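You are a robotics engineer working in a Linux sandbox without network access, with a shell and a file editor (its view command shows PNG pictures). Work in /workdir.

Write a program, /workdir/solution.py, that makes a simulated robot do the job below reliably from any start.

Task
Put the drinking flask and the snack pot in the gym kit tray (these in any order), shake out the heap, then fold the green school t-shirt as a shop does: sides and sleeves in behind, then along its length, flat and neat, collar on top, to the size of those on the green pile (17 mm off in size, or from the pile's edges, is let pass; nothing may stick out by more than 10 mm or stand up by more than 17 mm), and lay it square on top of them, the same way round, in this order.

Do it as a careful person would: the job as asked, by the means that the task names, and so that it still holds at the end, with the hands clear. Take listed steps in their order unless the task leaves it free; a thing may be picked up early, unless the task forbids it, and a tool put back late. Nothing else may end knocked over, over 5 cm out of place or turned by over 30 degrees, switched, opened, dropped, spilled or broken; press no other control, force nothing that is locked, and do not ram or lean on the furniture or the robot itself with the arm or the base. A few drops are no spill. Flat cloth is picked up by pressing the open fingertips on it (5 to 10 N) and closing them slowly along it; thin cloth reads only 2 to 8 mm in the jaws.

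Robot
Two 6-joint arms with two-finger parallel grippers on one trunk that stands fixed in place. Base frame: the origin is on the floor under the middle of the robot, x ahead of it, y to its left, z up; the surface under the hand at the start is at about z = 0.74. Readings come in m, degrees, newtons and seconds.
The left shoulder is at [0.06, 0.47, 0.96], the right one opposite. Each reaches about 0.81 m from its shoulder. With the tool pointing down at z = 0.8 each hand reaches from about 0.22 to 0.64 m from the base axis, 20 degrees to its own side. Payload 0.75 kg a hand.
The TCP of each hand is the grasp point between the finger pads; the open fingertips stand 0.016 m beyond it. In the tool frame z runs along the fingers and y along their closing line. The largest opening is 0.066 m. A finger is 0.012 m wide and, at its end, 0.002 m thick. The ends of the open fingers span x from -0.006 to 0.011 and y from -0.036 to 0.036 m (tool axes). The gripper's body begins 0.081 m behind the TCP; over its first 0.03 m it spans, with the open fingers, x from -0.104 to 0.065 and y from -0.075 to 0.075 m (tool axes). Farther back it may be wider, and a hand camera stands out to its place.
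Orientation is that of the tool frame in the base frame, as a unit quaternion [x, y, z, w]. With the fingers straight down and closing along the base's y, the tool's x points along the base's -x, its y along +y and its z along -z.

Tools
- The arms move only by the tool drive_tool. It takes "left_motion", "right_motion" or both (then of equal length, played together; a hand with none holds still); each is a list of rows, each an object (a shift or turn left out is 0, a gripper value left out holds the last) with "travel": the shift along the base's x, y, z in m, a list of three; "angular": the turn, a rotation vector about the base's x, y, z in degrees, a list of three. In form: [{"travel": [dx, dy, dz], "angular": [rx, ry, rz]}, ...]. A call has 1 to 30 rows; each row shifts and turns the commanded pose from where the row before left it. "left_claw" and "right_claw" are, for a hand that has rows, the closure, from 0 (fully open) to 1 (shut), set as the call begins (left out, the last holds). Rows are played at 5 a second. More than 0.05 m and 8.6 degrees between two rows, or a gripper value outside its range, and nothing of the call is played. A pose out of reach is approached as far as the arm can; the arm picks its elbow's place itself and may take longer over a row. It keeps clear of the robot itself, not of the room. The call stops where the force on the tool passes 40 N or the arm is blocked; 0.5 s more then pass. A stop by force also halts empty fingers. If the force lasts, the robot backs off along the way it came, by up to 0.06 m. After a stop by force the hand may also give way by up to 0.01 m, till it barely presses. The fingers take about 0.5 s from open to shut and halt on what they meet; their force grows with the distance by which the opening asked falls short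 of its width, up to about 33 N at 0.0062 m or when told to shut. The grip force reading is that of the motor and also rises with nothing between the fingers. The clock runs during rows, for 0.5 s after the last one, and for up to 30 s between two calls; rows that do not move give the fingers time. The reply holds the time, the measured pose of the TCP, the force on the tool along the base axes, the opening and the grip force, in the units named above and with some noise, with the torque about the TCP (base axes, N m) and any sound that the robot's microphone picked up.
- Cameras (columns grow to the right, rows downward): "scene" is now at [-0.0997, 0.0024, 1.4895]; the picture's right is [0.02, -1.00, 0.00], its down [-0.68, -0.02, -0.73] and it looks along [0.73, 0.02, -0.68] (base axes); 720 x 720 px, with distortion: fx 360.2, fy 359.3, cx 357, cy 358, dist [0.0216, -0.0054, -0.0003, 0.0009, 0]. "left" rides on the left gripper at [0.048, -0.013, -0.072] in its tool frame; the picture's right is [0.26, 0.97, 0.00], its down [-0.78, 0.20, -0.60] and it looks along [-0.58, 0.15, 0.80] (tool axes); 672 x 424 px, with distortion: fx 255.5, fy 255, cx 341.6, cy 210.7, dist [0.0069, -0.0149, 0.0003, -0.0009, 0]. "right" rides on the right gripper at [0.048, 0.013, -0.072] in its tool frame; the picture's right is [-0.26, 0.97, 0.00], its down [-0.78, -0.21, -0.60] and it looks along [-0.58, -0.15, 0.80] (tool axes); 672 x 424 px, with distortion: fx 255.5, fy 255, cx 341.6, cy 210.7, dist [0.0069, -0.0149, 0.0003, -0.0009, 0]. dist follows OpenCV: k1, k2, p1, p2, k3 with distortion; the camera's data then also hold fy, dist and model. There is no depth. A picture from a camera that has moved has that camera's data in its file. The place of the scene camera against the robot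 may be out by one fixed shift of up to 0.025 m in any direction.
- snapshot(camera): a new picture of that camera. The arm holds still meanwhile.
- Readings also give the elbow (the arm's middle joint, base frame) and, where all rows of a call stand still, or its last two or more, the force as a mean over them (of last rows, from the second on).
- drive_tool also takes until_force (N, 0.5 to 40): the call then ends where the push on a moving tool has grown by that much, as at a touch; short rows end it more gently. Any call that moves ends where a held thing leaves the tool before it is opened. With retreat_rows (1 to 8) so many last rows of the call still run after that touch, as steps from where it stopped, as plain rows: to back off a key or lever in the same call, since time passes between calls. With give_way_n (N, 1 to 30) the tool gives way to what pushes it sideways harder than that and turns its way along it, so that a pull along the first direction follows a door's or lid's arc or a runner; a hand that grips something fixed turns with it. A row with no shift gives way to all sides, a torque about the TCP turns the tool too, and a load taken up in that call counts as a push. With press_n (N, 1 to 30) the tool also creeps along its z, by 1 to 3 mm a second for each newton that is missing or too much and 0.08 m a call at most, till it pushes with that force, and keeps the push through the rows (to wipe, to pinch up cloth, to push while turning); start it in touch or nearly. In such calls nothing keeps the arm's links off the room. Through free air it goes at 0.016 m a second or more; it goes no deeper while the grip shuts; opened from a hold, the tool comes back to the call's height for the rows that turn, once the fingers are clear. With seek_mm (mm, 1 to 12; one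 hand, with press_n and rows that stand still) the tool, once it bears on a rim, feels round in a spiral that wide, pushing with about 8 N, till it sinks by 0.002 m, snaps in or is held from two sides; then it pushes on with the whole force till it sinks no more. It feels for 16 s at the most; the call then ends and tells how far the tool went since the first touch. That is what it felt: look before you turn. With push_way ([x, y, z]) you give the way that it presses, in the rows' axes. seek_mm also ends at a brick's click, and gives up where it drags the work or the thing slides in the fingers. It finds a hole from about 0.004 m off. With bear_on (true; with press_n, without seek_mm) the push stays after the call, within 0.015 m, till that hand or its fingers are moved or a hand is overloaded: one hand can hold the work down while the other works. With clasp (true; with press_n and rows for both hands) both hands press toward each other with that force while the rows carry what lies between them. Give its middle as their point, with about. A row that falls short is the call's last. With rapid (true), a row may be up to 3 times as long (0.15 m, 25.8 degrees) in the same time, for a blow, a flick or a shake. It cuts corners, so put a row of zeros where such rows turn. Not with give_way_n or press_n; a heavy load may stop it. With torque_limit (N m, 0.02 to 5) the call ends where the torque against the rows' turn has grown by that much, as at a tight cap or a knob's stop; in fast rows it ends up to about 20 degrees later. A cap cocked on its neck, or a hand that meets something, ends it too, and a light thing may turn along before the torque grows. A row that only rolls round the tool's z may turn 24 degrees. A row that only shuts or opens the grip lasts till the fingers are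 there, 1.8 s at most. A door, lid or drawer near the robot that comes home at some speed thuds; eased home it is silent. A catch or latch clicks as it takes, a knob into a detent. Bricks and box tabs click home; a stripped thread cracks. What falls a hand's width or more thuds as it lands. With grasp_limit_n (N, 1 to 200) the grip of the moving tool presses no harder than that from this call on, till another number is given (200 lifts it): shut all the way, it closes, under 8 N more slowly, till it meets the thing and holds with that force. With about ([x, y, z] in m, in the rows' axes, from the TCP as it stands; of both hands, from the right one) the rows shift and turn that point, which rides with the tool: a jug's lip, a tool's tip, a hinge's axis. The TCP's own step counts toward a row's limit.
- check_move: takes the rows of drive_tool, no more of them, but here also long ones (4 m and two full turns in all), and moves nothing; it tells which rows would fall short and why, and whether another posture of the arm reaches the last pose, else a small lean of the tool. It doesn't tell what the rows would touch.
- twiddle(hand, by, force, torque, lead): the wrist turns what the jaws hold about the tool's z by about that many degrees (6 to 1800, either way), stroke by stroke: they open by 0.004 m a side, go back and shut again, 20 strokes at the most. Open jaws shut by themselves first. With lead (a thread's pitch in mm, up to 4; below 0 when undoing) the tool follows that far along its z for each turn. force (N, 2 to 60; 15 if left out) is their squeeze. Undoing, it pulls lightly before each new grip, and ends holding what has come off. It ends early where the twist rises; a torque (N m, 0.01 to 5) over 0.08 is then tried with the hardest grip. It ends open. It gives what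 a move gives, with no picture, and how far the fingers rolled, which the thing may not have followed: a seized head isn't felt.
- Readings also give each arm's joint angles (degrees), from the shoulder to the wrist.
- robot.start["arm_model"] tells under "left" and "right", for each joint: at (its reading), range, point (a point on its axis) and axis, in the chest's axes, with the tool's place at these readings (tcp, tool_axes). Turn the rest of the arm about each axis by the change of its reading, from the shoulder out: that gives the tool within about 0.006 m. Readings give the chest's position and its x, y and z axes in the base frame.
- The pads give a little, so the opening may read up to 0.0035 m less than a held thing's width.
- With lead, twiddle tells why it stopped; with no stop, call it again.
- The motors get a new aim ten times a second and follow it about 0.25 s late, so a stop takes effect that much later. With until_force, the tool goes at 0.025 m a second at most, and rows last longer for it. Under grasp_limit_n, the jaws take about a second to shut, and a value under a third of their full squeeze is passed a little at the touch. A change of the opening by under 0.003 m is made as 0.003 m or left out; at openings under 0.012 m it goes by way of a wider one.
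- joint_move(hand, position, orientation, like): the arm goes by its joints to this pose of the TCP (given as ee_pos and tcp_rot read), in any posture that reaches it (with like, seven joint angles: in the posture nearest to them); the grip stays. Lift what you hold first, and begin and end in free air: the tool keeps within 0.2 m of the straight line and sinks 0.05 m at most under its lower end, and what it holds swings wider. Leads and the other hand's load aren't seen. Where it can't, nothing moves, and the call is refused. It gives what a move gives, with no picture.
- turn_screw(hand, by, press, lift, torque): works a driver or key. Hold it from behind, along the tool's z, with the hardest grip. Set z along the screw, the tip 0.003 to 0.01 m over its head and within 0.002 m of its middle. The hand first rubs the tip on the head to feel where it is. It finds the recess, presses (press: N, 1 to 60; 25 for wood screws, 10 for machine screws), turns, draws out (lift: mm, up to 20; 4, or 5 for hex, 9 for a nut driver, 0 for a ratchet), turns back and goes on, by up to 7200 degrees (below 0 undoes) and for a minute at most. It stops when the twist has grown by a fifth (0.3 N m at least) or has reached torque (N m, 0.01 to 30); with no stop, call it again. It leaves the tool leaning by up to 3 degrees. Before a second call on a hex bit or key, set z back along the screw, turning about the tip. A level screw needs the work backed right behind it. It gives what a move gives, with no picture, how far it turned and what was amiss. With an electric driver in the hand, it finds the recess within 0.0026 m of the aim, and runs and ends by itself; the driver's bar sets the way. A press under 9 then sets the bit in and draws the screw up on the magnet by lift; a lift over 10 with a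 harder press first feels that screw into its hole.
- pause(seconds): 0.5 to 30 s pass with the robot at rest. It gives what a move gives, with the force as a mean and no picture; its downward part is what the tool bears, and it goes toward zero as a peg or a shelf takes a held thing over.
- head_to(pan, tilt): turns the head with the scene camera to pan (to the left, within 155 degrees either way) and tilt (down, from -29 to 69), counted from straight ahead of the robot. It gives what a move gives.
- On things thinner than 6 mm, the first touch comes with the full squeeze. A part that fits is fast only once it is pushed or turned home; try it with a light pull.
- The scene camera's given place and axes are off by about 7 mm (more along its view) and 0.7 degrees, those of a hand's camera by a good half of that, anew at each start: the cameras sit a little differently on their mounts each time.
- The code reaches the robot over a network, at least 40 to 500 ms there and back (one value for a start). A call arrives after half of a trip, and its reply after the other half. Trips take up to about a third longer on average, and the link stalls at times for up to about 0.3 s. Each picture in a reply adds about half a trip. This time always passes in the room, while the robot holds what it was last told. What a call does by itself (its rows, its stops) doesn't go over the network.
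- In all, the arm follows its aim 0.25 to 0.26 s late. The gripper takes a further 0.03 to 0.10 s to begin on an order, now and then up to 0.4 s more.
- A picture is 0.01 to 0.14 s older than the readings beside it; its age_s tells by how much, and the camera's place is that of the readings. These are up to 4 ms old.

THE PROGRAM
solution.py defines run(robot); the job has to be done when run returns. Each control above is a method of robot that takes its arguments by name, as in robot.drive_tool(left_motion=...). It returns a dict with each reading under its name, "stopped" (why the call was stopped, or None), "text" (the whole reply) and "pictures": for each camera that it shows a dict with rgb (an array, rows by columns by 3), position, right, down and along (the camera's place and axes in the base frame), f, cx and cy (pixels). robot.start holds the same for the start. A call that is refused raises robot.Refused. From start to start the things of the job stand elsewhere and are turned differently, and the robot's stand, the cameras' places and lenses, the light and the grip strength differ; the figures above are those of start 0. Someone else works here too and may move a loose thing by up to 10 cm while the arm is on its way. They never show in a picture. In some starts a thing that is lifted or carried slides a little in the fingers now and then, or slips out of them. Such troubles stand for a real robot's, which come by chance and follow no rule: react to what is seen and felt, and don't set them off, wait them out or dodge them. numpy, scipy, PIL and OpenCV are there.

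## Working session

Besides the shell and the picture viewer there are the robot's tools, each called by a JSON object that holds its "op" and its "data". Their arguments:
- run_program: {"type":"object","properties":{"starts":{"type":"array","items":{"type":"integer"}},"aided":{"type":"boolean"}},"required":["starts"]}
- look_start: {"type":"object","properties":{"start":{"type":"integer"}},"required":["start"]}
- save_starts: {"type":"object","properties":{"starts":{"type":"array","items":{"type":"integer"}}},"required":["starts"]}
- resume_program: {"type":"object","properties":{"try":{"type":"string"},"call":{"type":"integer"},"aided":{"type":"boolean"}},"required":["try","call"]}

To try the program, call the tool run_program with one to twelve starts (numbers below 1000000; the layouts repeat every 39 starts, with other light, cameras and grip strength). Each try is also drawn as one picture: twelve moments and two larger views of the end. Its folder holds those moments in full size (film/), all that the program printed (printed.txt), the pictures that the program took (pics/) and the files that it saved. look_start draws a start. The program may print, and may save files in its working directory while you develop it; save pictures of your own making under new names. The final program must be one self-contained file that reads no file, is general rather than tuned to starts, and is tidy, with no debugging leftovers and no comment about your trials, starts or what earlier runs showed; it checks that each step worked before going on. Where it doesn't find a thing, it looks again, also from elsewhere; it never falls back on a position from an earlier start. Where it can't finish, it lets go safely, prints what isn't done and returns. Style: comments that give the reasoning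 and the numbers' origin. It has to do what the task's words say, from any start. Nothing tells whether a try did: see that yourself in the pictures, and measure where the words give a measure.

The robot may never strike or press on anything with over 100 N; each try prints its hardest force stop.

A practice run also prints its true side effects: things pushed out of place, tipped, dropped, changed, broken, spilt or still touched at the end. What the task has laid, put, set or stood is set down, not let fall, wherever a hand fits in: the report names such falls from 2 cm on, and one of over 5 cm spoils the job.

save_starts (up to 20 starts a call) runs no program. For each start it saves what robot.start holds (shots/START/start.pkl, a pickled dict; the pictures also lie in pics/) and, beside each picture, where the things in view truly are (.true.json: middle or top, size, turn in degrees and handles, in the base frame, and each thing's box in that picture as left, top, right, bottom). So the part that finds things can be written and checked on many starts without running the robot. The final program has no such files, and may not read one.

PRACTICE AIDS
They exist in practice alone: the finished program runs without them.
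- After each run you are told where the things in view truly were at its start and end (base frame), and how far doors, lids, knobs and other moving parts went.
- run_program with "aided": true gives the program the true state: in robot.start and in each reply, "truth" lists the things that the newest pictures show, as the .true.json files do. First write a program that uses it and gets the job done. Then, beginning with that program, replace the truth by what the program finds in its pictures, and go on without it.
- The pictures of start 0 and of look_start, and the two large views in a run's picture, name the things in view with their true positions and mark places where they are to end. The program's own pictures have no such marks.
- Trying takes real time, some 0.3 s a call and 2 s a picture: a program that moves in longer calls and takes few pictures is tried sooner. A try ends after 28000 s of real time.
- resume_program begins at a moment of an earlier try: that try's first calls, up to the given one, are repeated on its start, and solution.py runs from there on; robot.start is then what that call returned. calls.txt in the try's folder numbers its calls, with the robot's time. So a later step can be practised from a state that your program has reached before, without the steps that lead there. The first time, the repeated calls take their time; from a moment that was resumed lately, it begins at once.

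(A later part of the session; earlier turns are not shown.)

```bash
cd /workdir/dev; cat handle.py unfold.py fold.py
```

```text
# ----------------------------------------------------------------------------------------------
# Handling cloth
# ----------------------------------------------------------------------------------------------
NEAR_EDGE = 0.25        # nearer than this, an upright gripper would meet the robot's own platform
PINCH_REACH = 0.70      # from the shoulder; farther out the fingers lean too much for a firm pinch
HOLDS, FIRM = 0.0008, 0.002     # empty jaws read 0, a pinch of front and back together 2.4 mm or more
PINCH, INSET = 0.04, 0.016      # the opening for a pinch, and how far in from the edge its middle lies
ASIDE = {"left": (0.33, 0.36), "right": (0.33, -0.32)}      # from here the hands hide none of the shirt
# The hands' stations (x, height) that lay a hanging shirt with its lower end NEAR or FAR.
NEAR, FAR = 1, -1
LAY = {NEAR: [(0.26, 0.42), (0.28, 0.32), (0.37, 0.18), (0.49, 0.07), (0.605, 0.012)],
       FAR: [(0.63, 0.42), (0.61, 0.32), (0.52, 0.18), (0.40, 0.07), (0.28, 0.012)]}


def in_reach(hand, xy):
    return xy[0] > NEAR_EDGE and np.linalg.norm(xy - SHOULDER[hand][:2]) < PINCH_REACH


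def pinch_turn(hand, xy, yaw):
    """The tool's turn for a pinch: both fingertips level, closing as nearly across `yaw` as the
    reach allows."""
    out = outwards(hand, xy)
    options = [(abs(wrap(out + aside - yaw, 180)) + 0.2 * abs(aside) + lean + 2 * max(lean - 30, 0), out + aside, lean)
               for aside in range(-90, 91, 6) for lean in range(0, 51, 2)]
    for _, yaw, lean in sorted(options):
        if xy[0] > NEAR_EDGE + 0.002 * lean * way(yaw)[0]:
            turn = tool(yaw, lean)
            if all(reachable(hand, at(xy, height), turn) for height in (-0.01, 0.02)):
                return turn
    raise Trouble("the cloth is out of reach")


def press_on(bench, poses, opening, floor=0.0, force=7):
    """Presses the open fingertips on the cloth. poses: {hand: (xy, turn)}."""
    bench.go({hand: [(at(bench.aim[hand][0], max(bench.aim[hand][0][2] - TABLE, 0.07)), None),
                     (at(xy, floor + 0.09), turn), (at(xy, floor + 0.03), None)] for hand, (xy, turn) in poses.items()},
             claw=closure(opening))
    # The tips touch at a reading up to 7 mm off the table's height, so the last bit goes by feel.
    bench.move({hand: [(at(xy, floor + 0.008) - bench.lag(hand), None)] for hand, (xy, _) in poses.items()}, speed=0.06)
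    bench.press(poses, force, rows=5)


def shut(bench, hands, rows=3):
    """Returns the hands that then hold cloth."""
    for attempt in range(3):
        bench.grip(hands, 0, rows)
        if all(bench.opening(hand) < 0.02 for hand in hands):
            break
    return [hand for hand in holding(bench, hands) if bench.opening(hand) > FIRM]


def take_hold(bench, grips, opening=PINCH):
    """Pinches the cloth's edge. grips: {hand: (point on the edge, way inwards, yaw)}. A hand that
    gets too little tries again, wider and farther in."""
    for attempt in range(3):
        spots = {hand: point + inwards * (INSET + 0.006 * attempt) for hand, (point, inwards, _) in grips.items()}
        press_on(bench, {hand: (spots[hand], pinch_turn(hand, spots[hand], grips[hand][2])) for hand in grips},
                 opening + 0.005 * attempt)
        got = shut(bench, grips, rows=6)
        grips = {hand: grip for hand, grip in grips.items() if hand not in got}
        if not grips:
            return
        log('MISSED', list(grips))  #dbg
        let_go(bench, grips)
    raise Trouble("the fingers get no hold of the cloth")


def tip_grip(cloth, point):
    inwards = cloth.inwards(point)
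    return point, inwards, bearing(inwards)


def holding(bench, hands=HANDS):
    return [hand for hand in hands if HOLDS < bench.opening(hand) < 0.025]


def carry(bench, paths, **options):
    """A move at whose end all its hands must still hold the cloth."""
    bench.go(paths, **options)
    if len(holding(bench, paths)) < len(paths):
        raise Trouble("the shirt has slipped from the fingers")


def let_go(bench, hands, opening=0.03):
    for attempt in range(4):            # a gripper may start late
        hands = [hand for hand in hands if bench.opening(hand) < opening - 0.004]
        if hands:
            bench.grip(hands, opening + 0.001 * attempt, rows=3)


def wipe_off(bench, direction, ends=None, rise=0.02):
    """The fingers open a little and leave sideways, which lays down the cloth that stood between them."""
    let_go(bench, HANDS, 0.016)
    ends = ends or {hand: aloft(hand, ASIDE[hand], 0.15) for hand in HANDS}
    ways = direction if isinstance(direction, dict) else dict.fromkeys(HANDS, direction)
    bench.go({hand: [(bench.aim[hand][0] + np.r_[ways[hand] * 0.025, height], None) for height in (rise, 0.08)] + [ends[hand]]
              for hand in HANDS})


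def aloft(hand, xy, height, yaw=None):
    """A way point whose tool leans outwards the more the higher and farther it is, which keeps the
    wrist bent by some 35 degrees and the elbow well short of straight."""
    lean = 115 * height + 120 * max(np.linalg.norm(xy - SHOULDER[hand][:2]) - 0.52, 0)
    return at(xy, height), tool(outwards(hand, xy) if yaw is None else yaw, lean, outwards(hand, xy))


def abreast(ys, stations, yaws=None):
    """Paths through the stations (x, height) that keep each hand at its y."""
    return {hand: [aloft(hand, (x, ys[hand]), height, yaws and yaws[hand]) for x, height in stations] for hand in HANDS}


def hang(bench, paths, shakes):
    """Lifts the shirt along these paths and shakes it out."""
    carry(bench, {hand: [(bench.aim[hand][0] + UP * 0.09, None)] + path for hand, path in paths.items()})
    carry(bench, {hand: [(bench.aim[hand][0] - UP * 0.1, None), (None, None),
                         (bench.aim[hand][0], None), (None, None)] * shakes for hand in paths}, speed=0.7, rapid=True)


def spread(bench, paths):
    """Swings the hanging shirt out, so that its lower end lands first, and draws it flat."""
    carry(bench, paths, speed=0.7, rows=[2, 2, 2, 3, 4], rapid=True)


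# ----------------------------------------------------------------------------------------------
# Shaking out the heap
# ----------------------------------------------------------------------------------------------
PACKET_WIDE, PACKET_LONG = 0.187, 0.224     # the shirts on the pile, as the head measures them
HEM_WIDE = 0.157        # turned over, the hem spreads by some 25 mm, and it must not show beside the chest
FOLD_LINE = (0.077, 0.102)      # from the middle line to the pinches for a side fold, at hem and shoulder
SHOULDER_GRIP = 0.135   # from the middle line to the first grip on a shoulder, just inside its seam


def draw_out(bench):
    """The left hand lifts the shirt, shakes it and draws it across the table. What trails is the
    point farthest from the grip, so a corner of the hem or the end of a sleeve."""
    # The way is 0.15 m longer than the shirt, which pulls out a tip that has landed tucked under.
    start, end = np.array([0.28, -0.09]), np.array([0.65, 0.43])

    def over(share, height):
        return aloft("left", start + (end - start) * share, height)

    hang(bench, {"left": [over(0.2, 0.56)]}, shakes=2)
    carry(bench, {"left": [over(0, 0.53), over(0.15, 0.42), over(0.6, 0.14), over(1, 0.025)]}, speed=0.3)


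def loose_ends(cloth):
    """The heap's corners that the left hand reaches, those that stick out farthest first."""
    # On its far side the heap's outline is that of its top, with bare table at the seeming place.
    corners = [point for point in cloth.corners(0.03)[0] if cloth.inwards(point)[0] > -0.6]
    corners.sort(key=lambda point: -np.linalg.norm(point - cloth.middle))
    return [point for point in corners + [cloth.nearest(SHOULDER["left"][:2])] if in_reach("left", point)]


def take_both_ends(bench):
    """Goes from tip to trailing tip till the shirt's whole diagonal lies between the two."""
    cloth = see_shirt(bench, 0.012)
    tips = loose_ends(cloth)
    # Drawn out and less the grip, the diagonal measures 0.44 to 0.48 m.
    for enough in (0.445, 0.435, 0.42, 0.40):
        tips = [point for point in tips if in_reach("left", point)]
        if not tips:
            raise Trouble("the shirt is out of reach")
        log('ONE', np.round(tips[0], 3))  #dbg
        take_hold(bench, {"left": tip_grip(cloth, tips[0])})
        draw_out(bench)
        cloth = see_shirt(bench)
        tips = cloth.tips(bench.spot("left"))
        lengths = np.linalg.norm(tips - bench.spot("left"), axis=1)
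        log('strip', np.round(tips[:3], 3).tolist(), np.round(lengths[:3], 3))  #dbg
        ends = [point for point in tips[lengths > enough] if in_reach("right", point)]
        if ends:
            return take_hold(bench, {"right": tip_grip(cloth, ends[0])})
        let_go(bench, ["left"])
    raise Trouble("the heap does not come apart")


def lay_by_ends(bench):
    """Held by two points, the shirt is shaken and laid away from the robot, so that what hung lowest
    lies where both hands reach it."""
    ys = {"right": -0.14, "left": bench.span() + 0.01 - 0.14}
    hang(bench, abreast(ys, [(0.42, 0.46)]), shakes=2)
    paths = abreast(ys, LAY[NEAR])
    paths["left"][-1][0][1] -= 0.025    # slack, or it would spring away when one hand lets go
    spread(bench, paths)


def better_grip(bench, cloth):
    """Which hand is to take which part of the shirt next, and by what grip. Held by its diagonal,
    the shirt lies doubled, and the shoulder above the held hem corner sticks out. Held by both
    sleeves, it lies open with the hem towards the robot."""
    left, right = bench.spot("left"), bench.spot("right")
    pose, misfit = cloth.pose_from_grips(left, right)
    held = dict(zip(HANDS, in_shirt(pose, [left, right])))
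    log('found', round(misfit, 4), np.round(pose, 3), np.round(in_shirt(pose, [left, right]), 3).tolist())  #dbg
    low, high = sorted(HANDS, key=lambda hand: held[hand][0])
    if held[low][0] < 0.09:
        side = np.sign(held[low][1])
        hand, part, tip = high, "shoulder", on_shirt(pose, (0.382, SHOULDER_GRIP * side))
        point, inwards = cloth.nearest(tip), unit(bench.spot(low) - tip)
        # If the other half reaches over the new line between the hands, it may stay hung over it.
        line = unit(held[high] - held[low])
        shoulder, hem = (abs(wrap(bearing(spot - held[low]) - bearing(line)))
                         for spot in (in_shirt(pose, tip), CORNERS["hem", -side][0]))
        log('clear', round(shoulder - hem))  #dbg
        safe = shoulder > hem - 9        # degrees; a corner of up to 4 cm slips off
    else:
        tip, inner = on_shirt(pose, CORNERS["hem", np.sign(held["left"][1])])
        hand, part, point, inwards = "left", "hem", cloth.corner_near(tip, inner), unit(inner - tip)
        safe = point is not None and held[low][0] > 0.2
    if misfit > 0.011 or not safe or np.linalg.norm(point - tip) > 0.035 or not in_reach(hand, point):
        raise Trouble("the shirt does not fall open")
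    return hand, part, (point, inwards, bearing(inwards))


def shake_out(bench):
    """Ends with the shirt held along one side. Returns the hand at the hem and the one at the shoulder."""
    take_both_ends(bench)
    for attempt in range(3):
        lay_by_ends(bench)
        hand, part, grip = better_grip(bench, see_shirt(bench))
        log('NEXT', hand, part, np.round(grip[0], 3))  #dbg
        let_go(bench, [hand])
        take_hold(bench, {hand: grip})
        if part == "shoulder":
            return OTHER[hand], hand
    raise Trouble("the shirt does not fall open")


# ----------------------------------------------------------------------------------------------
# Folding
# ----------------------------------------------------------------------------------------------
# The shirt lies across the table, its collar at either hand.
TAPER = np.linspace(HEM_WIDE, PACKET_WIDE, 7)       # the widths wanted, from hem to collar
SLIDE = 3               # newtons: enough to take the cloth along, which slides on the table as a whole


def see_hanging(bench, view, drops, shares):
    """Where it is green, and where printed, on the upright sheet so far below the hands and over these
    shares of the way between them."""
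    share, drop = np.meshgrid(np.linspace(*shares, 100), np.arange(*drops, 0.005))
    sheet = bench.tip("right") + (bench.tip("left") - bench.tip("right")) * share[..., None] - UP * drop[..., None]
    green = view.sample(likeness(view, bench.balance, *GREEN), sheet)
    return green, printed(green, view.sample(view.rgb, sheet))


def print_faces_robot(bench):
    cells = see_hanging(bench, bench.look(), (-0.05, 0.40), (-0.2, 1.2))[1].sum()
    log('print cells', cells)  #dbg
    return cells > 40       # the sun alone fills 150 of these cells or more


def lay_by_side(bench, collar_hand, face_down, faces_robot=None):
    """Held at hem and shoulder, the shirt hangs with what lies beyond the grips folded over. It is laid
    towards the robot or away, whichever gives the wanted face. Returns the side that lies open."""
    ys = {"right": -0.095, "left": bench.span() + 0.012 - 0.095}
    swing = 90 - bearing(bench.spot("left") - bench.spot("right"))      # the fingers turn with the fold
    out = {hand: outwards(hand, (0.45, ys[hand])) for hand in HANDS}
    yaws = {hand: out[hand] + np.clip(wrap(yaw_of(bench.wish[hand]) + swing - out[hand]), -100, 100) for hand in HANDS}
    hang(bench, abreast(ys, [(0.42, 0.46)], yaws), shakes=1)
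    if faces_robot is None:
        faces_robot = print_faces_robot(bench)
    free = FAR if faces_robot == face_down else NEAR
    paths = abreast(ys, LAY[free], yaws)
    for hand in HANDS:
        paths[hand][-1][0][1] -= SIDE[hand] * 0.005
    if free == FAR and collar_hand == "right":      # laid askew, the far sleeve comes within its reach
        for (tip, _), shift in zip(paths["left"][2:], (0.02, 0.045, 0.06)):
            tip[:2] += (shift, -shift / 12)
    spread(bench, paths)
    return free


def first_side(bench, hem_hand, collar_hand):
    """Lifted face up by a fold line, the shirt lets that side and its sleeve drop behind it. It ends
    face down with them on top. Returns its picture, its pose, its open side and how far the crease
    is from the middle line at the hem and at the sleeve."""
    face_down, faces_robot, held = False, None, SHOULDER_GRIP
    for attempt in range(6):
        free = lay_by_side(bench, collar_hand, face_down, faces_robot)
        side = free * SIDE[collar_hand]
        hem, yaw = bench.spot(hem_hand), bearing(bench.spot(collar_hand) - bench.spot(hem_hand))
        wipe_off(bench, np.array([free, 0.0]))
        cloth, edge = see_shirt(bench), EDGE[EDGE[:, 1] * side > -0.06]
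        pose = cloth.fit(np.r_[hem + turned((-0.015, held * side), yaw), yaw], edge)
        astray = np.mean(np.abs(cloth.gaps(on_shirt(pose, edge))) > 0.012)
        crease = (cloth.sides(pose, np.linspace(0.03, 0.36, 7)) * -side).max(1)
        log('FLAT', face_down, free, np.round(pose, 3).tolist(), 'astray', round(astray, 2), 'crease', np.round(crease, 3), 'print', len(cloth.print))  #dbg
        if astray > 0.45:
            raise Trouble("the shirt does not lie flat")
        # The print fills 1400 cells. Later on, a side that is folded in front may hide it.
        face_down = len(cloth.print) < 60 and (face_down or attempt == 0)
        # The second side makes up for this one's error, but the collar has to stay near the middle.
        if face_down and astray < 0.2 and np.all(np.abs(crease - TAPER / 2) < np.linspace(0.028, 0.018, 7)):
            return cloth, pose, side, (crease[0], np.median(crease[4:]))
        grips = {}
        for hand, end, aside, sense in zip((hem_hand, collar_hand), (0.0, 0.40), FOLD_LINE, (1, -1)):
            inwards = way(pose[2]) * sense
            line = on_shirt(pose, (end, aside * side)) + np.arange(-0.03, 0.04, 0.001)[:, None] * inwards
            grips[hand] = (line[np.argmax(cloth.gaps(line) < 0)], inwards, bearing(inwards))
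        take_hold(bench, grips)
        face_down, faces_robot, held = not face_down, face_down == (free == NEAR), FOLD_LINE[0]
    raise Trouble("the first side does not fold")


def second_side(bench, hands, cloth, pose, side, creases):
    """Turns the open side over by the hem's corner and the sleeve's tip. The fingers close across the
    fold, so that the cloth has only to bend at their ends, not to twist."""
    out, grips = way(pose[2] + 90) * side, {}
    for hand, part in zip(hands, ("hem", "sleeve")):
        tip, inner = on_shirt(pose, CORNERS[part, side])
        corner = cloth.corner_near(tip, inner)
        if corner is None:
            raise Trouble(f"the {part} is not where it should be")
        log('SIDE2', np.round(in_shirt(pose, corner), 3))  #dbg
        grips[hand] = (corner, unit(inner - tip), pose[2])
    take_hold(bench, grips)
    paths = {}
    for hand, crease, wide in zip(hands, creases, (HEM_WIDE, PACKET_WIDE + 0.002)):
        # Shutting, the inner finger has drawn the whole shirt after it by half the opening.
        start = bench.spot(hand)
        reach = (start - pose[:2]) @ out - (wide - crease) - PINCH / 2
        paths[hand] = [(at(start - out * 2 * reach * share, rise * reach + above), None) for share, rise, above in
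                       ((0.15, 0.45, 0.025), (0.5, 0.75, 0.025), (0.85, 0.4, 0.016), (1, 0, 0.012))]
    carry(bench, paths, speed=0.13, rows=[2, 3, 3, 2])
    bench.look()  #dbg
    wipe_off(bench, -out, {hand: (PARK[hand], tool(-30 * SIDE[hand])) for hand in HANDS})


def see_strip(bench, yaw):
    cloth = see_shirt(bench, 0.008)
    pose, length, widths = cloth.oblong(yaw)
    log('STRIP', np.round(pose, 3), round(length, 3), np.round(widths, 3))  #dbg
    if abs(length - SHIRT_LONG) > 0.04 or np.abs(widths - TAPER).max() > 0.03:
        raise Trouble("the sides are not folded in neatly")
    return cloth, pose


def slide_strip(bench, pose, sense):
    """The shut fingers press on the strip and slide it round by the side `sense`, till it lies straight
    ahead with the collar at the table's near edge."""
    start, end = on_shirt(pose, (SHIRT_LONG / 2, 0)), np.array([TABLE_X[0] + SHIRT_LONG / 2, 0.0])
    turn = wrap(180 - pose[2]) * 1.07       # soft arms and cloth give back some of it

    def hands_at(share, heights):
        yaw = pose[2] + turn * share
        # On the way its corners stay on the table and off the board.
        x = max(start[0] + (end[0] - start[0]) * share, TABLE_X[0] - 0.01 + np.abs(way(yaw)) @ (SHIRT_LONG, PACKET_WIDE) / 2)
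        middle = np.array([x, end[1] + (start[1] - end[1]) * math.cos(share * math.pi / 2)])
        spots = {hand: middle + way(yaw) * 0.115 * sense * SIDE[hand] for hand in HANDS}
        return {hand: (at(spots[hand], heights[hand]),
                       tool(yaw - 135 * sense - 50 * SIDE[hand], 10, outwards(hand, spots[hand]))) for hand in HANDS}

    above, low = (hands_at(0, dict.fromkeys(HANDS, height)) for height in (0.1, 0.04))
    bench.go({hand: [above[hand], low[hand]] for hand in HANDS}, claw=1)
    bench.move({hand: [(at(low[hand][0], 0.014) - bench.lag(hand), None)] for hand in HANDS}, speed=0.06)
    bench.press(HANDS, SLIDE, rows=4)
    steps = [hands_at(share, {hand: bench.aim[hand][0][2] - TABLE for hand in HANDS}) for share in np.arange(1, 7) / 6]
    bench.go({hand: [step[hand] for step in steps] for hand in HANDS}, speed=0.09, press_n=SLIDE, push_way=[0, 0, -1])
    bench.go({hand: [(bench.aim[hand][0] + UP * 0.09, None), (at((0.44, 0.24 * SIDE[hand]), 0.15), tool(-50 * SIDE[hand], 15))]
              for hand in HANDS}, claw=closure(PINCH))


def end_grips(cloth, pose):
    """The outer finger starts on the table beyond the corner, or it would gather only the flap."""
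    sides, grips = cloth.sides(pose, [0.03])[0], {}
    for hand, side in zip(HANDS, sides):
        inwards = way(pose[2] + 45 * SIDE[hand])
        grips[hand] = (on_shirt(pose, (0, side)) - inwards * 0.002, inwards, bearing(inwards) + 90)
    return grips


def turn_strip(bench, collar_hand):
    """Both hands reach both of its ends only if it lies straight ahead. Returns its picture and pose."""
    sense = SIDE[collar_hand]
    cloth, pose = see_strip(bench, 90 * sense)
    for attempt in range(3):
        slide_strip(bench, pose, sense)
        cloth, pose = see_strip(bench, 180 * sense)
        if abs(wrap(pose[2] - 180)) < 8 and all(in_reach(hand, point + inwards * INSET)
                                                for hand, (point, inwards, _) in end_grips(cloth, pose).items()):
            return cloth, pose
    raise Trouble("the shirt does not slide into place")


def fold_length(bench, cloth, pose):
    """The hem goes over onto the shoulders, so the sleeves stay flat where they lie."""
    take_hold(bench, end_grips(cloth, pose), 0.05)
    # The hem is given some slack across. That lets the hands draw the chest taut later, holding both.
    frame, half = from_other_end(pose, SHIRT_LONG), np.ptp(cloth.sides(pose, [0.03])) / 2 - 0.018
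    # Drawn out a little first, the strip lies taut and leaves room at the platform for the next grip.
    drawn = np.mean([in_shirt(frame, bench.spot(hand))[0] for hand in HANDS]) + 0.05
    carry(bench, {hand: [(at(on_shirt(frame, (drawn, half * SIDE[hand])), 0.035), None)] for hand in HANDS}, speed=0.1)
    # The collar may have moved aside by a centimetre, and the hem has to follow it.
    aside = see_shirt(bench, 0.008).sides(frame, [0.09, 0.12]).mean()
    log('ASIDE', round(aside, 3), 'half', round(half, 3))  #dbg
    end = drawn - 2 * (SHIRT_LONG - PACKET_LONG - 0.028)        # the grip and the crease take up the rest
    # The hem comes down steeply, as it would drag the lower half along once it lay on it.
    # Its last centimetre does just that, which smooths it.
    stations = ((0.31, 0.11, 118, 42), (0.19, 0.16, 90, 40), (0.075, 0.135, 62, 38), (0.022, 0.07, 45, 36),
                (0, 0.025, 40, 34), (-0.012, 0.02, 38, 34))
    carry(bench, {hand: [(at(on_shirt(frame, (end + ahead, aside + half * SIDE[hand])), height),
                          side_turn(hand, frame[2] - 90 * SIDE[hand], roll, lean))
                         for ahead, height, roll, lean in stations] for hand in HANDS}, speed=0.14)
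    wipe_off(bench, {hand: way(frame[2] + 160 * SIDE[hand]) * 1.3 for hand in HANDS},
             {hand: (PARK[hand], tool(-40 * SIDE[hand])) for hand in HANDS}, rise=0.008)


def side_turn(hand, towards, roll, lean):
    """The tool's turn for a hand that points `towards` the cloth from its side. `roll` runs from 180
    to 0 degrees as the cloth is turned over."""
    return tool(towards - SIDE[hand] * (90 - roll), lean, towards)
```

```bash
cd /workdir/dev; cat pile.py job.py debug.py m1.py build.sh
```

```text
# ----------------------------------------------------------------------------------------------
# Onto the pile
# ----------------------------------------------------------------------------------------------
HELD_FROM_END = 0.074       # from the collar's end to the side grips, which is 15 mm inside the hem
BOARD_LEFT = -0.165         # y of the board's left edge
LAY_LEAN = 68               # as flat as the gripper's body allows, so that the packet's sides bend little
PILE_BIAS = (0.005, -0.004)     # seen at a slant, the pile's soft edges make it seem nearer by so much


def lay_turn(hand, roll, lean):
    """Towards the end the hands point a little away from the robot, which lengthens the left one's reach."""
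    return side_turn(hand, np.interp(roll, (100, 175), (-90, -78)) * SIDE[hand], roll, lean)


def push_pile(bench, aside):
    """The right hand's open fingertips push the pile so far to the left. Two points keep it square.
    They have to pass over the board and under the upper shirt, so they feel for the ground first."""
    push = way(bench.pile[2] + 90) * np.sign(aside)
    turn = tool(bench.pile[2] + 90, 25, bearing(push))      # leant, the fingers keep off the shirts on top
    start = bench.pile[:2] - push * (PACKET_WIDE / 2 + FINGER_EDGE + 0.024)
    end, back = start + push * (abs(aside) + 0.024 + 0.007), -turn.apply(UP)     # the soft arm falls 7 mm short
    bench.go({"right": [(at(bench.aim["right"][0], max(bench.aim["right"][0][2] - TABLE, 0.16)), None),
                        (at(start, 0.015) + back * 0.14, turn), (at(start, 0.015), None)]}, claw=0)
    bench.press(["right"], 3, rows=10)
    height = bench.tip("right")[2] - TABLE + 0.016 - (BOARD if start[1] < BOARD_LEFT else 0)
    bench.go({"right": [(at(start, height + 0.02), None), (at(start, height), None), (at(end, height), None), (None, None)]},
             speed=0.06)
    off = at(end - push * 0.02, height)
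    bench.go({"right": [(off, None), (off + back * 0.15, None), (PARK["right"] + (0, -0.1, 0), tool(40))]})


def draw_pile_near(bench):
    """The left arm is too short for the pile's far end, so the pile comes a few centimetres to meet it."""
    bench.pile = bench.find("pile", near=(bench.pile, 0.13))
    for attempt in range(3):
        last = at(on_shirt(bench.pile, (0.06, 0.074)), PILE_TOP + 0.02)      # where that hand will end
        short = min((shift for shift in np.arange(0, 0.2, 0.002)
                     if reachable("left", last + (0, shift, 0), lay_turn("left", 180, LAY_LEAN))), default=None)
        log('SHORT', short)  #dbg
        if short is None:
            raise Trouble("the pile is out of reach")
        if short == 0:
            return
        push_pile(bench, short + 0.006)
        before, bench.pile = bench.pile, bench.find("pile", near=(bench.pile, 0.13))
        bench.pile_drawn += bench.pile[1] - before[1]
    raise Trouble("the pile does not slide")


def push_pile_back(bench):
    """Its outline changes with a third shirt on it, so the print on top tells how far it goes."""
    for attempt in range(3):
        if bench.pile_drawn < 0.033:        # well inside the 5 cm that count as in place
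            return
        before = see_pile(bench)[1]
        push_pile(bench, -bench.pile_drawn)
        gone = see_pile(bench)[1] - before
        log('BACK', np.round(gone, 3), 'of', round(bench.pile_drawn, 3))  #dbg
        bench.pile, bench.pile_drawn = bench.pile + np.r_[gone, 0], bench.pile_drawn + gone[1]
    raise Trouble("the pile does not slide back")


def take_packet(bench):
    """The hands take the face-down packet by its sides, where they get both hem and shoulders.
    Returns its pose, from the collar's end, and its length."""
    cloth = see_shirt(bench, 0.012)
    pose, length, widths = cloth.oblong(180)
    pose, length = from_other_end(pose, length), length - 0.008     # the crease's roll hides so much table
    log('PACKET', np.round(pose, 3), round(length, 3), np.round(widths, 3))  #dbg
    if abs(length - PACKET_LONG) > 0.03 or np.abs(widths - PACKET_WIDE).max() > 0.035:
        raise Trouble("the length is not folded neatly")
    sides = dict(zip(HANDS, cloth.sides(pose, [HELD_FROM_END])[0, ::-1]))

    def grip(hand, gap):
        """The outer finger is on the table, the inner one on the packet, squeezed to 11 mm. As they close,
        the inner one stays some 4 cm from the edge, or it would drag the flaps out."""
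        lean = math.degrees(math.asin(0.011 / max(gap, 0.027)))
        inner = 0.038 + gap / 8
        spot = on_shirt(pose, (HELD_FROM_END, sides[hand] + (gap / 2 * way(lean)[0] - inner) * SIDE[hand]))
        return at(spot, 0.011 - gap / 2 * way(lean)[1]), side_turn(hand, pose[2] - 90 * SIDE[hand], 0, lean)

    widest, *gaps = 0.048, 0.033, 0.018, 0.005
    bench.go({hand: [(at((0.32, 0.2 * SIDE[hand]), 0.15), side_turn(hand, -90 * SIDE[hand], 60, 12))] for hand in HANDS})
    press_on(bench, {hand: grip(hand, widest) for hand in HANDS}, widest, 0.008, 4)
    shifts = {hand: bench.aim[hand][0] - grip(hand, widest)[0] for hand in HANDS}
    for gap in gaps:
        bench.move({hand: [(grip(hand, gap)[0] + shifts[hand], grip(hand, gap)[1])] for hand in HANDS}, claw=closure(gap))
    if len(shut(bench, HANDS)) < 2:
        raise Trouble("the fingers get no hold of the folded shirt")
    bench.look()  #dbg
    return pose, length


def lay_on_pile(bench):
    """Lifted by its open end, the packet hangs with its flaps locked in. Its crease is set on the
    pile's near edge and the collar laid down away from the robot, which turns it face up."""
    pose, length = take_packet(bench)
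    # The grips have pushed the chest in, so the hands part by 22 mm each as they lift it.
    start, half = np.r_[(bench.spot("left") + bench.spot("right")) / 2, pose[2]], bench.span() / 2 + 0.022
    hanging = length - HELD_FROM_END - 0.002
    over = PILE_TOP + hanging + 0.045

    def follow(frame, stations, speed, lags=dict.fromkeys(HANDS, 0)):
        """Stations are (ahead, height, roll, lean)."""
        carry(bench, {hand: [(at(on_shirt(frame, (ahead, (half - 0.022 * max(1 - roll / 95, 0)) * SIDE[hand])), height) - lags[hand],
                              lay_turn(hand, roll, lean)) for ahead, height, roll, lean in stations] for hand in HANDS}, speed=speed)

    def arc(angle):
        """Round the crease, a little slack so as not to drag it."""
        ahead, rise = way(angle) * (hanging - 0.01 - 0.012 * min(angle / 45, 1))
        return 0.01 + ahead, PILE_TOP + 0.01 + rise, min(195 - angle, 180), LAY_LEAN

    follow(start, [(0, 0.025, 5, 22), (0.015, 0.07, 35, 34), (0.07, 0.14, 70, 45), (0.07, over, 95, 55)], 0.13)
    view = bench.look()
    chest, below = (see_hanging(bench, view, drops, (0.15, 0.85))[0].mean()
                    for drops in ((0.03, 0.14), (hanging + 0.045, over)))
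    log('BELOW', round(chest, 3), round(below, 3))  #dbg
    if chest > 0.96 or below > 0.3:     # no print on the green chest, or green below the crease
        raise Trouble("the fingers have missed one half of the folded shirt")
    seen, fit = locate(view, bench.balance, "pile", bench.pile, 0.13)
    if fit > FOUND and np.linalg.norm(seen[:2] - bench.pile[:2]) > 0.012:       # someone has moved it
        bench.pile = seen
    crease = np.r_[on_shirt(bench.pile, (0.008 - length / 2, 0)) + PILE_BIAS, bench.pile[2]]
    log('END', 'pile', np.round(bench.pile, 3), 'half', round(half, 3))  #dbg
    half = bench.span() / 2     # left taut, it would spring towards the hand that lets go last
    follow(crease, [(0.01, over, 100, LAY_LEAN - 2)] + [arc(angle) for angle in (90, 65, 42, 22)], 0.12)
    aside = np.mean([bench.lag(hand)[1] for hand in HANDS])
    follow(crease, [arc(5)], 0.06, {hand: bench.lag(hand) * (1, 0, 1) + (0, aside, 0) for hand in HANDS})
    bench.look()  #dbg
    let_go(bench, HANDS)
    # The lower fingers lie under the packet, so they leave along their length.
    outs = {hand: bench.aim[hand][0] - bench.aim[hand][1].apply(UP) * 0.05 for hand in HANDS}
    bench.go({hand: [(out, None), (out + (0, 0.03 * SIDE[hand], 0.07), None)] for hand, out in outs.items()}, speed=0.1)
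    bench.go({"left": [(at((0.38, 0.06), 0.13), tool(-90, 35))], "right": [(PARK["right"] + (0, -0.1, 0), tool(0))]}, claw=0); bench.picture("left")  #dbg
    bench.park()


def check_on_pile(bench):
    """Print up, the right way round, and nothing hanging over. The pile's own foot seems to stick out
    by 2 to 3 cm on the two sides that face the head."""
    top, printed_at = see_pile(bench)
    outline = in_shirt(bench.pile, top.outline)
    off = in_shirt(bench.pile, printed_at) - (-0.04, 0)       # where the pile's shirts have it
    beyond = np.r_[outline.max(0), -outline.min(0)] - np.tile((PACKET_LONG, PACKET_WIDE), 2) / 2 - (0, 0.02, 0.03, 0)
    log('CHECK', 'print', len(top.print), np.round(off, 3), 'beyond', np.round(beyond, 3)); pile_truth('LAID')  #dbg
    if np.abs(off).max() > 0.025 or beyond.max() > 0.02:
        raise Trouble("the shirt does not lie square on the pile")


# ----------------------------------------------------------------------------------------------
# The job
# ----------------------------------------------------------------------------------------------
def lay_aside(bench):
    """An empty hand makes way. Whatever cloth is held comes down on the bare table and is let go."""
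    held = holding(bench)
    if len(held) == 1:
        bench.park([OTHER[held[0]]])
    if held:
        shift = np.array([0, max(-0.08 - min(bench.spot(hand)[1] for hand in held), 0), 0])
        ends = {hand: np.clip(bench.tip(hand) + shift, (0.28, -1, TABLE + 0.1), (0.55, 0.42, 2)) for hand in held}
        bench.move({hand: [(at(bench.tip(hand), end[2] - TABLE), None), (end, None),
                           aloft(hand, end[:2], 0.055, yaw_of(bench.wish[hand]))] for hand, end in ends.items()})
    let_go(bench, HANDS)
    bench.park()


def fetch(bench):
    """If the shirt lies on the pile or elsewhere beyond the left hand, the right one brings it back."""
    try:
        cloth, floor = see_shirt(bench, 0.012), 0.01
        if loose_ends(cloth):
            return
        spot = from_plan(np.unravel_index(np.argmin(cloth.outside), cloth.mask.shape))      # deepest in the cloth
    except Trouble:
        spot, floor = bench.pile[:2], PILE_TOP + 0.015
    press_on(bench, {"right": (spot, pinch_turn("right", spot, outwards("right", spot)))}, 0.05, floor, 5)
    if shut(bench, ["right"], rows=6):
        carry(bench, {"right": [aloft("right", xy, height) for xy, height in
                                ((spot, 0.15), (spot, 0.56), ((0.38, 0.08), 0.56), ((0.42, 0.08), 0.06))]})
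    lay_aside(bench)


def fold_shirt(bench):
    """Cloth that has gone wrong is hard to put right in place, so any failure leads back to a heap."""
    for attempt in range(5):
        try:
            if attempt:
                lay_aside(bench)
                fetch(bench)
                push_pile_back(bench)
            bench.pile = bench.find("pile", near=((0.38, -0.31), 0.15))
            pickle.dump(bench.pile, open('pile.pkl', 'wb'))  #dbg
            hands = shake_out(bench)
            second_side(bench, hands, *first_side(bench, *hands))
            fold_length(bench, *turn_strip(bench, hands[1]))
            draw_pile_near(bench)
            lay_on_pile(bench)
            check_on_pile(bench)
            return
        except Trouble as trouble:
            print(f"The fold has failed: {trouble}.")
            log('TROUBLE', trouble)  #dbg
            if bench.reply['clock'] > 150: raise  #dbg
    raise Trouble("the shirt would not fold")


def run(robot):
    bench = Bench(robot)
    steps = [("calibrate the head camera", Bench.calibrate),
             ("put the flask and the snack pot in the tray", stow),
             ("shake out the shirt, fold it and lay it on the pile", fold_shirt),
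             ("push the pile back to its place", push_pile_back)]
    for number, (_, step) in enumerate(steps):
        try:
            step(bench)
            pickle.dump((bench.fix, bench.offset, bench.balance, bench.hand_balance, bench.mount), open('cal.pkl', 'wb'))  #dbg
        except Trouble as trouble:
            print(f"Stopped, as {trouble}. Not done: " + "; ".join(task for task, _ in steps[number:]) + ".")
            try:
                lay_aside(bench)
            except Trouble as further:
                print(f"The hands have not made way, as {further}.")
            return
    inspect(bench)  #dbg
    print("Done.")

# ---- development only
import os, time, pickle, sys
START=int(os.getcwd().split('start')[-1].split('_')[0]) if 'start' in os.path.basename(os.getcwd()) else 0
_T0=time.time(); _LOG=open('log.txt','a') if 'runs' in os.getcwd() else sys.stdout
TRUTH=[None]; PICS=[]
def log(*a):
    print(*a,file=_LOG,flush=True)
def truth(name='green school t-shirt'):
    t=[x for x in (TRUTH[0] or []) if x['name']==name]
    return t[0] if t else None
_move=Arms.move; _pic=Arms.picture; _NCALL=[0]
def _caller():
    f=sys._getframe(2)
    while f.f_code.co_name in('go','carry','follow'): f=f.f_back
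    return f
def _lmove(s,paths,*a,**k):
    stop=_move(s,paths,*a,**k); r=s.reply
    o='[%4.0f|%5.1f] %s'%(time.time()-_T0,r['clock'],(_caller()).f_code.co_name[:12].ljust(12))
    for h in paths:
        z=s.turn(h).apply(UP)
        o+=' %s %s e=%s l=%.0f F=%s w=%.1f'%(h[0].upper(),np.round(s.tip(h),3),np.round((s.tip(h)-s.aim[h][0])*1000).astype(int),np.degrees(np.arccos(min(-z[2],1))),np.round(r[h+'_contact_force']).astype(int),r[h+'_width']*1000)
    ex=[l for l in r['text'].split('\n') if not l.startswith(('left_','right_','clock','chest','head','left joints allow','right joints allow','stops so far'))]
    log(o,*ex); _state(s)
    return stop
def _lpic(s,camera):
    r=s.robot.snapshot(camera=camera); TRUTH[0]=r.get('truth') or TRUTH[0]; t=truth()
    f=sorted(x for x in os.listdir('pics') if x.endswith(camera+'.png'))
    f=f[-1] if f else '?'
    log('  pic',f,*((t['own_corners'],t.get('neck'),'open',t['lies_open'],'top',t['top_z']) if t and camera=='scene' else ()))
    PICS.append(dict(file=f,reply={k:v for k,v in s.reply.items() if k not in('pictures','truth')},truth=TRUTH[0],aim={h:(s.aim[h][0],s.aim[h][1].as_quat()) for h in HANDS},wish={h:s.wish[h].as_quat() for h in HANDS}))
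    pickle.dump(PICS,open('pics.pkl','wb')); _state(s)
    return r['pictures'][camera]
Arms.move=_lmove; Arms.picture=_lpic

_locate=locate
def locate(view,balance,name,near,within):
    p,q=_locate(view,balance,name,near,within)
    N={'pot':'snack pot','flask':'drinking flask','tray':'gym kit tray','pile':'folded green t-shirt'}
    t=truth(N.get(name))
    log('  locate',name,np.round(p,3),'q=%.2f'%q,*(('err',np.round((p[:2]-t['centre'][:2])*1000)) if t else ()))
    return p,q
def guarded(f):
    def run(robot):
        try: f(robot)
        except Exception as e:
            import traceback; log(traceback.format_exc()); print('ERR',repr(e)[:100])
    return run
def resumed(robot,run_dir):
    """dev: a Bench in the state of an earlier run at this moment"""
    d='/workdir/runs/'+run_dir; now=robot.start['clock']; log('resume at',now,sorted(robot.start)[:4])
    b=Bench(robot)
    b.fix,b.offset,b.balance,b.hand_balance,b.mount=(pickle.load(open(d+"/cal.pkl","rb"))+(0,))[:5]
    pickle.dump((b.fix,b.offset,b.balance,b.hand_balance),open('cal.pkl','wb'))
    if os.path.exists(d+'/pile.pkl'): b.pile=pickle.load(open(d+'/pile.pkl','rb')); pickle.dump(b.pile,open('pile.pkl','wb'))
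    if os.path.exists(d+'/states.pkl'): S=pickle.load(open(d+'/states.pkl','rb'))
    else: S=[dict(p,clock=p['reply']['clock']) for p in pickle.load(open(d+'/pics.pkl','rb'))]
    p=[p for p in S if p['clock']<=now+0.05][-1]
    for h in HANDS:
        b.aim[h]=(p['aim'][h][0],Rotation.from_quat(p['aim'][h][1])); b.wish[h]=Rotation.from_quat(p['wish'][h]) if 'wish' in p else b.aim[h][1]
    STATES.append(p)
    return b
STATES=[]
def _state(s):
    STATES.append(dict(clock=s.reply['clock'],aim={h:(s.aim[h][0],s.aim[h][1].as_quat()) for h in HANDS},wish={h:s.wish[h].as_quat() for h in HANDS}))
    pickle.dump(STATES,open('states.pkl','wb'))
def pile_truth(tag):
    for t in TRUTH[0] or []:
        if t['name']=='green school t-shirt': log(tag,'shirt',t['centre'],t['corners'],t['top_z'])
    log(tag,'pile',[(t['centre'],t['yaw']) for t in TRUTH[0] or [] if t['name']=='folded green t-shirt'])

def overhead(b,tag):
    for dx in (0.0,0.06):
        b.go({'right':[(at(b.pile[:2]+(dx-0.035,-0.013),0.27),tool(0,-22)),(None,None),(None,None)]},claw=0); b.picture('right')
    b.park(['right']); b.look(); pile_truth(tag)
def inspect(b):
    overhead(b,'END')
    if PAT:
        for ahead,aside in ((0.0,0.0),(-0.07,0.055),(-0.07,-0.055)):
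            press_on(b,{'right':(on_shirt(b.pile,(ahead,aside)),tool(0,0))},0.066,PILE_TOP+0.03,6)
            b.go({'right':[(b.tip('right')+UP*0.06,None)]},speed=0.1)
        b.park(['right']); b.look(); pile_truth('PATTED')
PAT=1

run=guarded(run)
#!/bin/sh
# usage: build.sh part part ...
cd /workdir; : > solution.py
for p in "$@"; do cat dev/$p.py >> solution.py; done
python3 -m py_compile solution.py && rm -rf __pycache__
```

```bash
cd /workdir/runs; for s in 17 42 40 58 12; do echo "== $s"; grep -v '^\[\|  pic\|  locate' 045_start$s/log.txt | grep -v '^  File\|^    \|Traceback' | cut -c1-170; done; cat /tmp/t/seq.py
```

```text
== 17
ONE [0.406 0.242]
strip [[0.43, 0.101], [0.692, 0.445]] [0.391 0.054]
ONE [0.43  0.101]
strip [[0.492, 0.116], [0.416, 0.215], [0.711, 0.432]] [0.348 0.312 0.069]
ONE [0.492 0.116]
strip [[0.402, 0.077], [0.684, 0.442]] [0.43 0.04]
found 0.0063 [ 6.8800e-01 -1.0900e-01  1.2923e+02] [[0.343, -0.162], [0.03, 0.089]]
clear -12
TROUBLE the shirt does not fall open
ONE [ 0.343 -0.018]
strip [[0.5, 0.008], [0.344, 0.106], [0.66, 0.447]] [0.445 0.44  0.025]
ONE [0.5   0.008]
strip [[0.454, 0.104], [0.674, 0.441]] [0.377 0.033]
ONE [0.454 0.104]
strip [[0.375, 0.086], [0.681, 0.443]] [0.437 0.041]
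found 0.0007 [0.303 0.072 4.046] [[0.307, 0.172], [0.283, -0.229]]
NEXT left hem [0.293 0.225]
MISSED ['left']
found 0.0052 [  0.707   0.262 227.996] [[0.04, -0.112], [0.369, 0.187]]
clear -10
TROUBLE the shirt does not fall open
== 42
ONE [0.403 0.241]
strip [[0.511, 0.019], [0.388, 0.137], [0.685, 0.453]] [0.434 0.39  0.048]
ONE [0.511 0.019]
strip [[0.29, 0.178], [0.4, 0.08], [0.675, 0.461]] [0.434 0.427 0.044]
ONE [0.29  0.178]
strip [[0.419, 0.105]] [0.397]
ONE [0.419 0.105]
strip [[0.349, 0.119], [0.672, 0.446]] [0.428 0.033]
found 0.0189 [  0.692  -0.138 100.348] [[0.401, 0.021], [0.011, 0.09]]
clear -66
TROUBLE the shirt does not fall open
ONE [0.569 0.356]
strip [[0.411, 0.153], [0.69, 0.474]] [0.364 0.062]
ONE [0.411 0.153]
strip [[0.448, 0.107], [0.596, 0.239]] [0.381 0.198]
ONE [0.448 0.107]
strip [[0.336, 0.128], [0.417, 0.066], [0.674, 0.45]] [0.434 0.43  0.032]
found 0.003 [ 7.55000e-01 -5.80000e-02  1.47973e+02] [[0.295, -0.19], [0.085, 0.151]]
clear 8
NEXT left shoulder [0.362 0.031]
print cells 0
FLAT False -1 [0.428, -0.159, 95.719] astray 0.4 crease [0.001 0.177 0.141 0.142 0.141 0.143 0.139] print 1484
MISSED ['right']
MISSED ['right']
TROUBLE a move was stopped: stopped in row 2 (right hand): the force on the tool passed its limit at 40 N (the readings are from after the stop); the commanded pose is no
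== 40
ONE [0.353 0.176]
strip [[0.518, 0.111], [0.432, 0.211], [0.714, 0.449]] [0.338 0.302 0.071]
ONE [0.518 0.111]
strip [[0.387, 0.159], [0.663, 0.448]] [0.369 0.031]
ONE [0.387 0.159]
strip [[0.38, 0.137], [0.701, 0.423]] [0.394 0.053]
ONE [0.38  0.137]
strip [[0.5, 0.081], [0.694, 0.445]] [0.37  0.055]
TROUBLE the heap does not come apart
== 58
ONE [0.384 0.25 ]
strip [[0.362, 0.061], [0.67, 0.439]] [0.464 0.028]
MISSED ['right']
MISSED ['right']
found 0.0049 [ 7.04000e-01 -8.20000e-02  1.38834e+02] [[0.318, -0.204], [0.037, 0.108]]
clear 2
NEXT left shoulder [0.319 0.072]
print cells 266
FLAT False 1 [0.49, -0.122, 92.079] astray 0.27 crease [0.129 0.126 0.124 0.124 0.126 0.13  0.134] print 1407
FLAT True 1 [0.515, -0.112, 92.332] astray 0.05 crease [0.105 0.094 0.088 0.082 0.093 0.105 0.117] print 0
FLAT False 1 [0.502, -0.108, 89.852] astray 0.18 crease [0.111 0.109 0.108 0.106 0.106 0.102 0.106] print 289
FLAT True 1 [0.57, -0.106, 97.89] astray 0.09 crease [0.054 0.053 0.053 0.062 0.077 0.085 0.099] print 0
FLAT False 1 [0.591, -0.109, 100.816] astray 0.18 crease [0.051 0.053 0.062 0.068 0.077 0.082 0.096] print 257
FLAT True 1 [0.569, -0.104, 96.228] astray 0.18 crease [0.053 0.055 0.056 0.063 0.073 0.081 0.091] print 0
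TROUBLE the first side does not fold
== 12
ONE [0.408 0.255]
strip [[0.372, 0.077], [0.696, 0.451]] [0.446 0.056]
found 0.0047 [ 6.93000e-01 -7.60000e-02  1.37784e+02] [[0.299, -0.19], [0.025, 0.113]]
clear 4
NEXT left shoulder [0.316 0.082]
MISSED ['left']
print cells 0
FLAT False -1 [0.42, -0.108, 92.769] astray 0.14 crease [0.157 0.146 0.143 0.135 0.138 0.143 0.139] print 1286
MISSED ['right']
FLAT True -1 [0.338, -0.107, 86.303] astray 0.15 crease [0.089 0.086 0.086 0.087 0.09  0.093 0.097] print 0
SIDE2 [-0.013 -0.15 ]
SIDE2 [ 0.316 -0.244]
STRIP [ 0.342 -0.125 84.236] 0.43 [0.156 0.168 0.178 0.184 0.19  0.193 0.197]
STRIP [6.16000e-01 1.10000e-02 1.81234e+02] 0.404 [0.16  0.168 0.176 0.182 0.184 0.187 0.192]
ASIDE -0.004 half 0.06
SHORT 0.022
SHORT 0.0
PACKET [ 0.222 -0.006  4.637] 0.246 [0.183 0.183 0.184 0.187 0.19  0.193 0.194]
BELOW 0.339 0.0
END pile [ 0.367 -0.274  2.691] half 0.083
TROUBLE the left hand cannot reach [ 0.43  -0.206  0.825]
"""seq.py RUN START [from to cols px]: top views of all scene pictures from the first heap picture on"""
import sys,re; sys.path.insert(0,'/workdir/dev')
from off import *
ns=load('motion','camera')
d=rundir(sys.argv[1],sys.argv[2]); fix=cal(d)[0]; P=pickle.load(open(d+'/pics.pkl','rb'))
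L=open(d+'/log.txt').read(); first=int(re.findall(r'pic (\d+)_scene',L.split('\nONE')[0])[-1]) if '\nONE' in L else 0
a=[float(x) for x in sys.argv[3:]]+[0,999,5,0.0022][len(sys.argv)-3:]
ims=[];T=[]
for p in P:
    n=int(p['file'][:3])
    if 'scene' not in p['file'] or n<max(first,a[0]) or n>a[1]: continue
    v=ns['View'](picture(f"{d}/pics/{p['file']}"),fix)
    im,dr,to=plan(ns,v,x=(0.19,0.78),y=(-0.2,0.5),px=a[3],h=0.005,grid=0)
    for t in p['truth'] or []:
        if t['name']=='green school t-shirt':
            for k,c in enumerate(t['own_corners']+[t['neck']]):
                u,w=to(c); dr.ellipse((u-2,w-2,u+2,w+2),outline=(255,255,255)); dr.text((u+4,w),['H1','H2','S2','S1','N'][k],fill=(255,255,255))
    T.append(p['file'][:3]); ims.append(im)
mont(ims,int(a[2]),'/tmp/p.png',T)
```

```bash
cd /workdir; python3 /tmp/t/seq.py 045 17 0 999 5 0.0022; cp /tmp/p.png /tmp/p17.png; python3 /tmp/t/seq.py 045 42 0 999 5 0.0022; cp /tmp/p.png /tmp/p42.png; python3 /tmp/t/seq.py 045 40 0 999 5 0.0022; cp /tmp/p.png /tmp/p40.png; ls runs
```

```text
003_start0
004_start0
004_start1
004_start3
005_start0
005_start1
005_start10
005_start11
005_start16
005_start3
005_start4
005_start5
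005_start6
005_start7
005_start8
005_start9
006_start0
006_start11
006_start2
006_start4
006_start5
006_start8
007_start12
007_start13
007_start14
007_start15
007_start17
007_start18
007_start19
007_start20
007_start21
007_start22
007_start33
007_start35
008_start39
008_start40
008_start42
008_start43
008_start51
008_start53
008_start58
008_start74
009_start40
010_start39
011_start0
012_start39
012_start40
012_start42
012_start43
012_start58
012_start74
013_start40
014_start40
015_start40
015_start43
016_start43
017_start43
018_start43
019_start43
020_start43
021_start43
022_start43
023_start43
024_start44
024_start46
027_start44
027_start46
028_start43
028_start46
029_start46
030_start46
031_start46
032_start46
033_start46
034_start46
035_start46
036_start46
037_start46
038_start46
039_start46
040_start46
041_start46
042_start46
043_start46
044_start17
044_start43
045_start12
045_start17
045_start40
045_start42
045_start58
```

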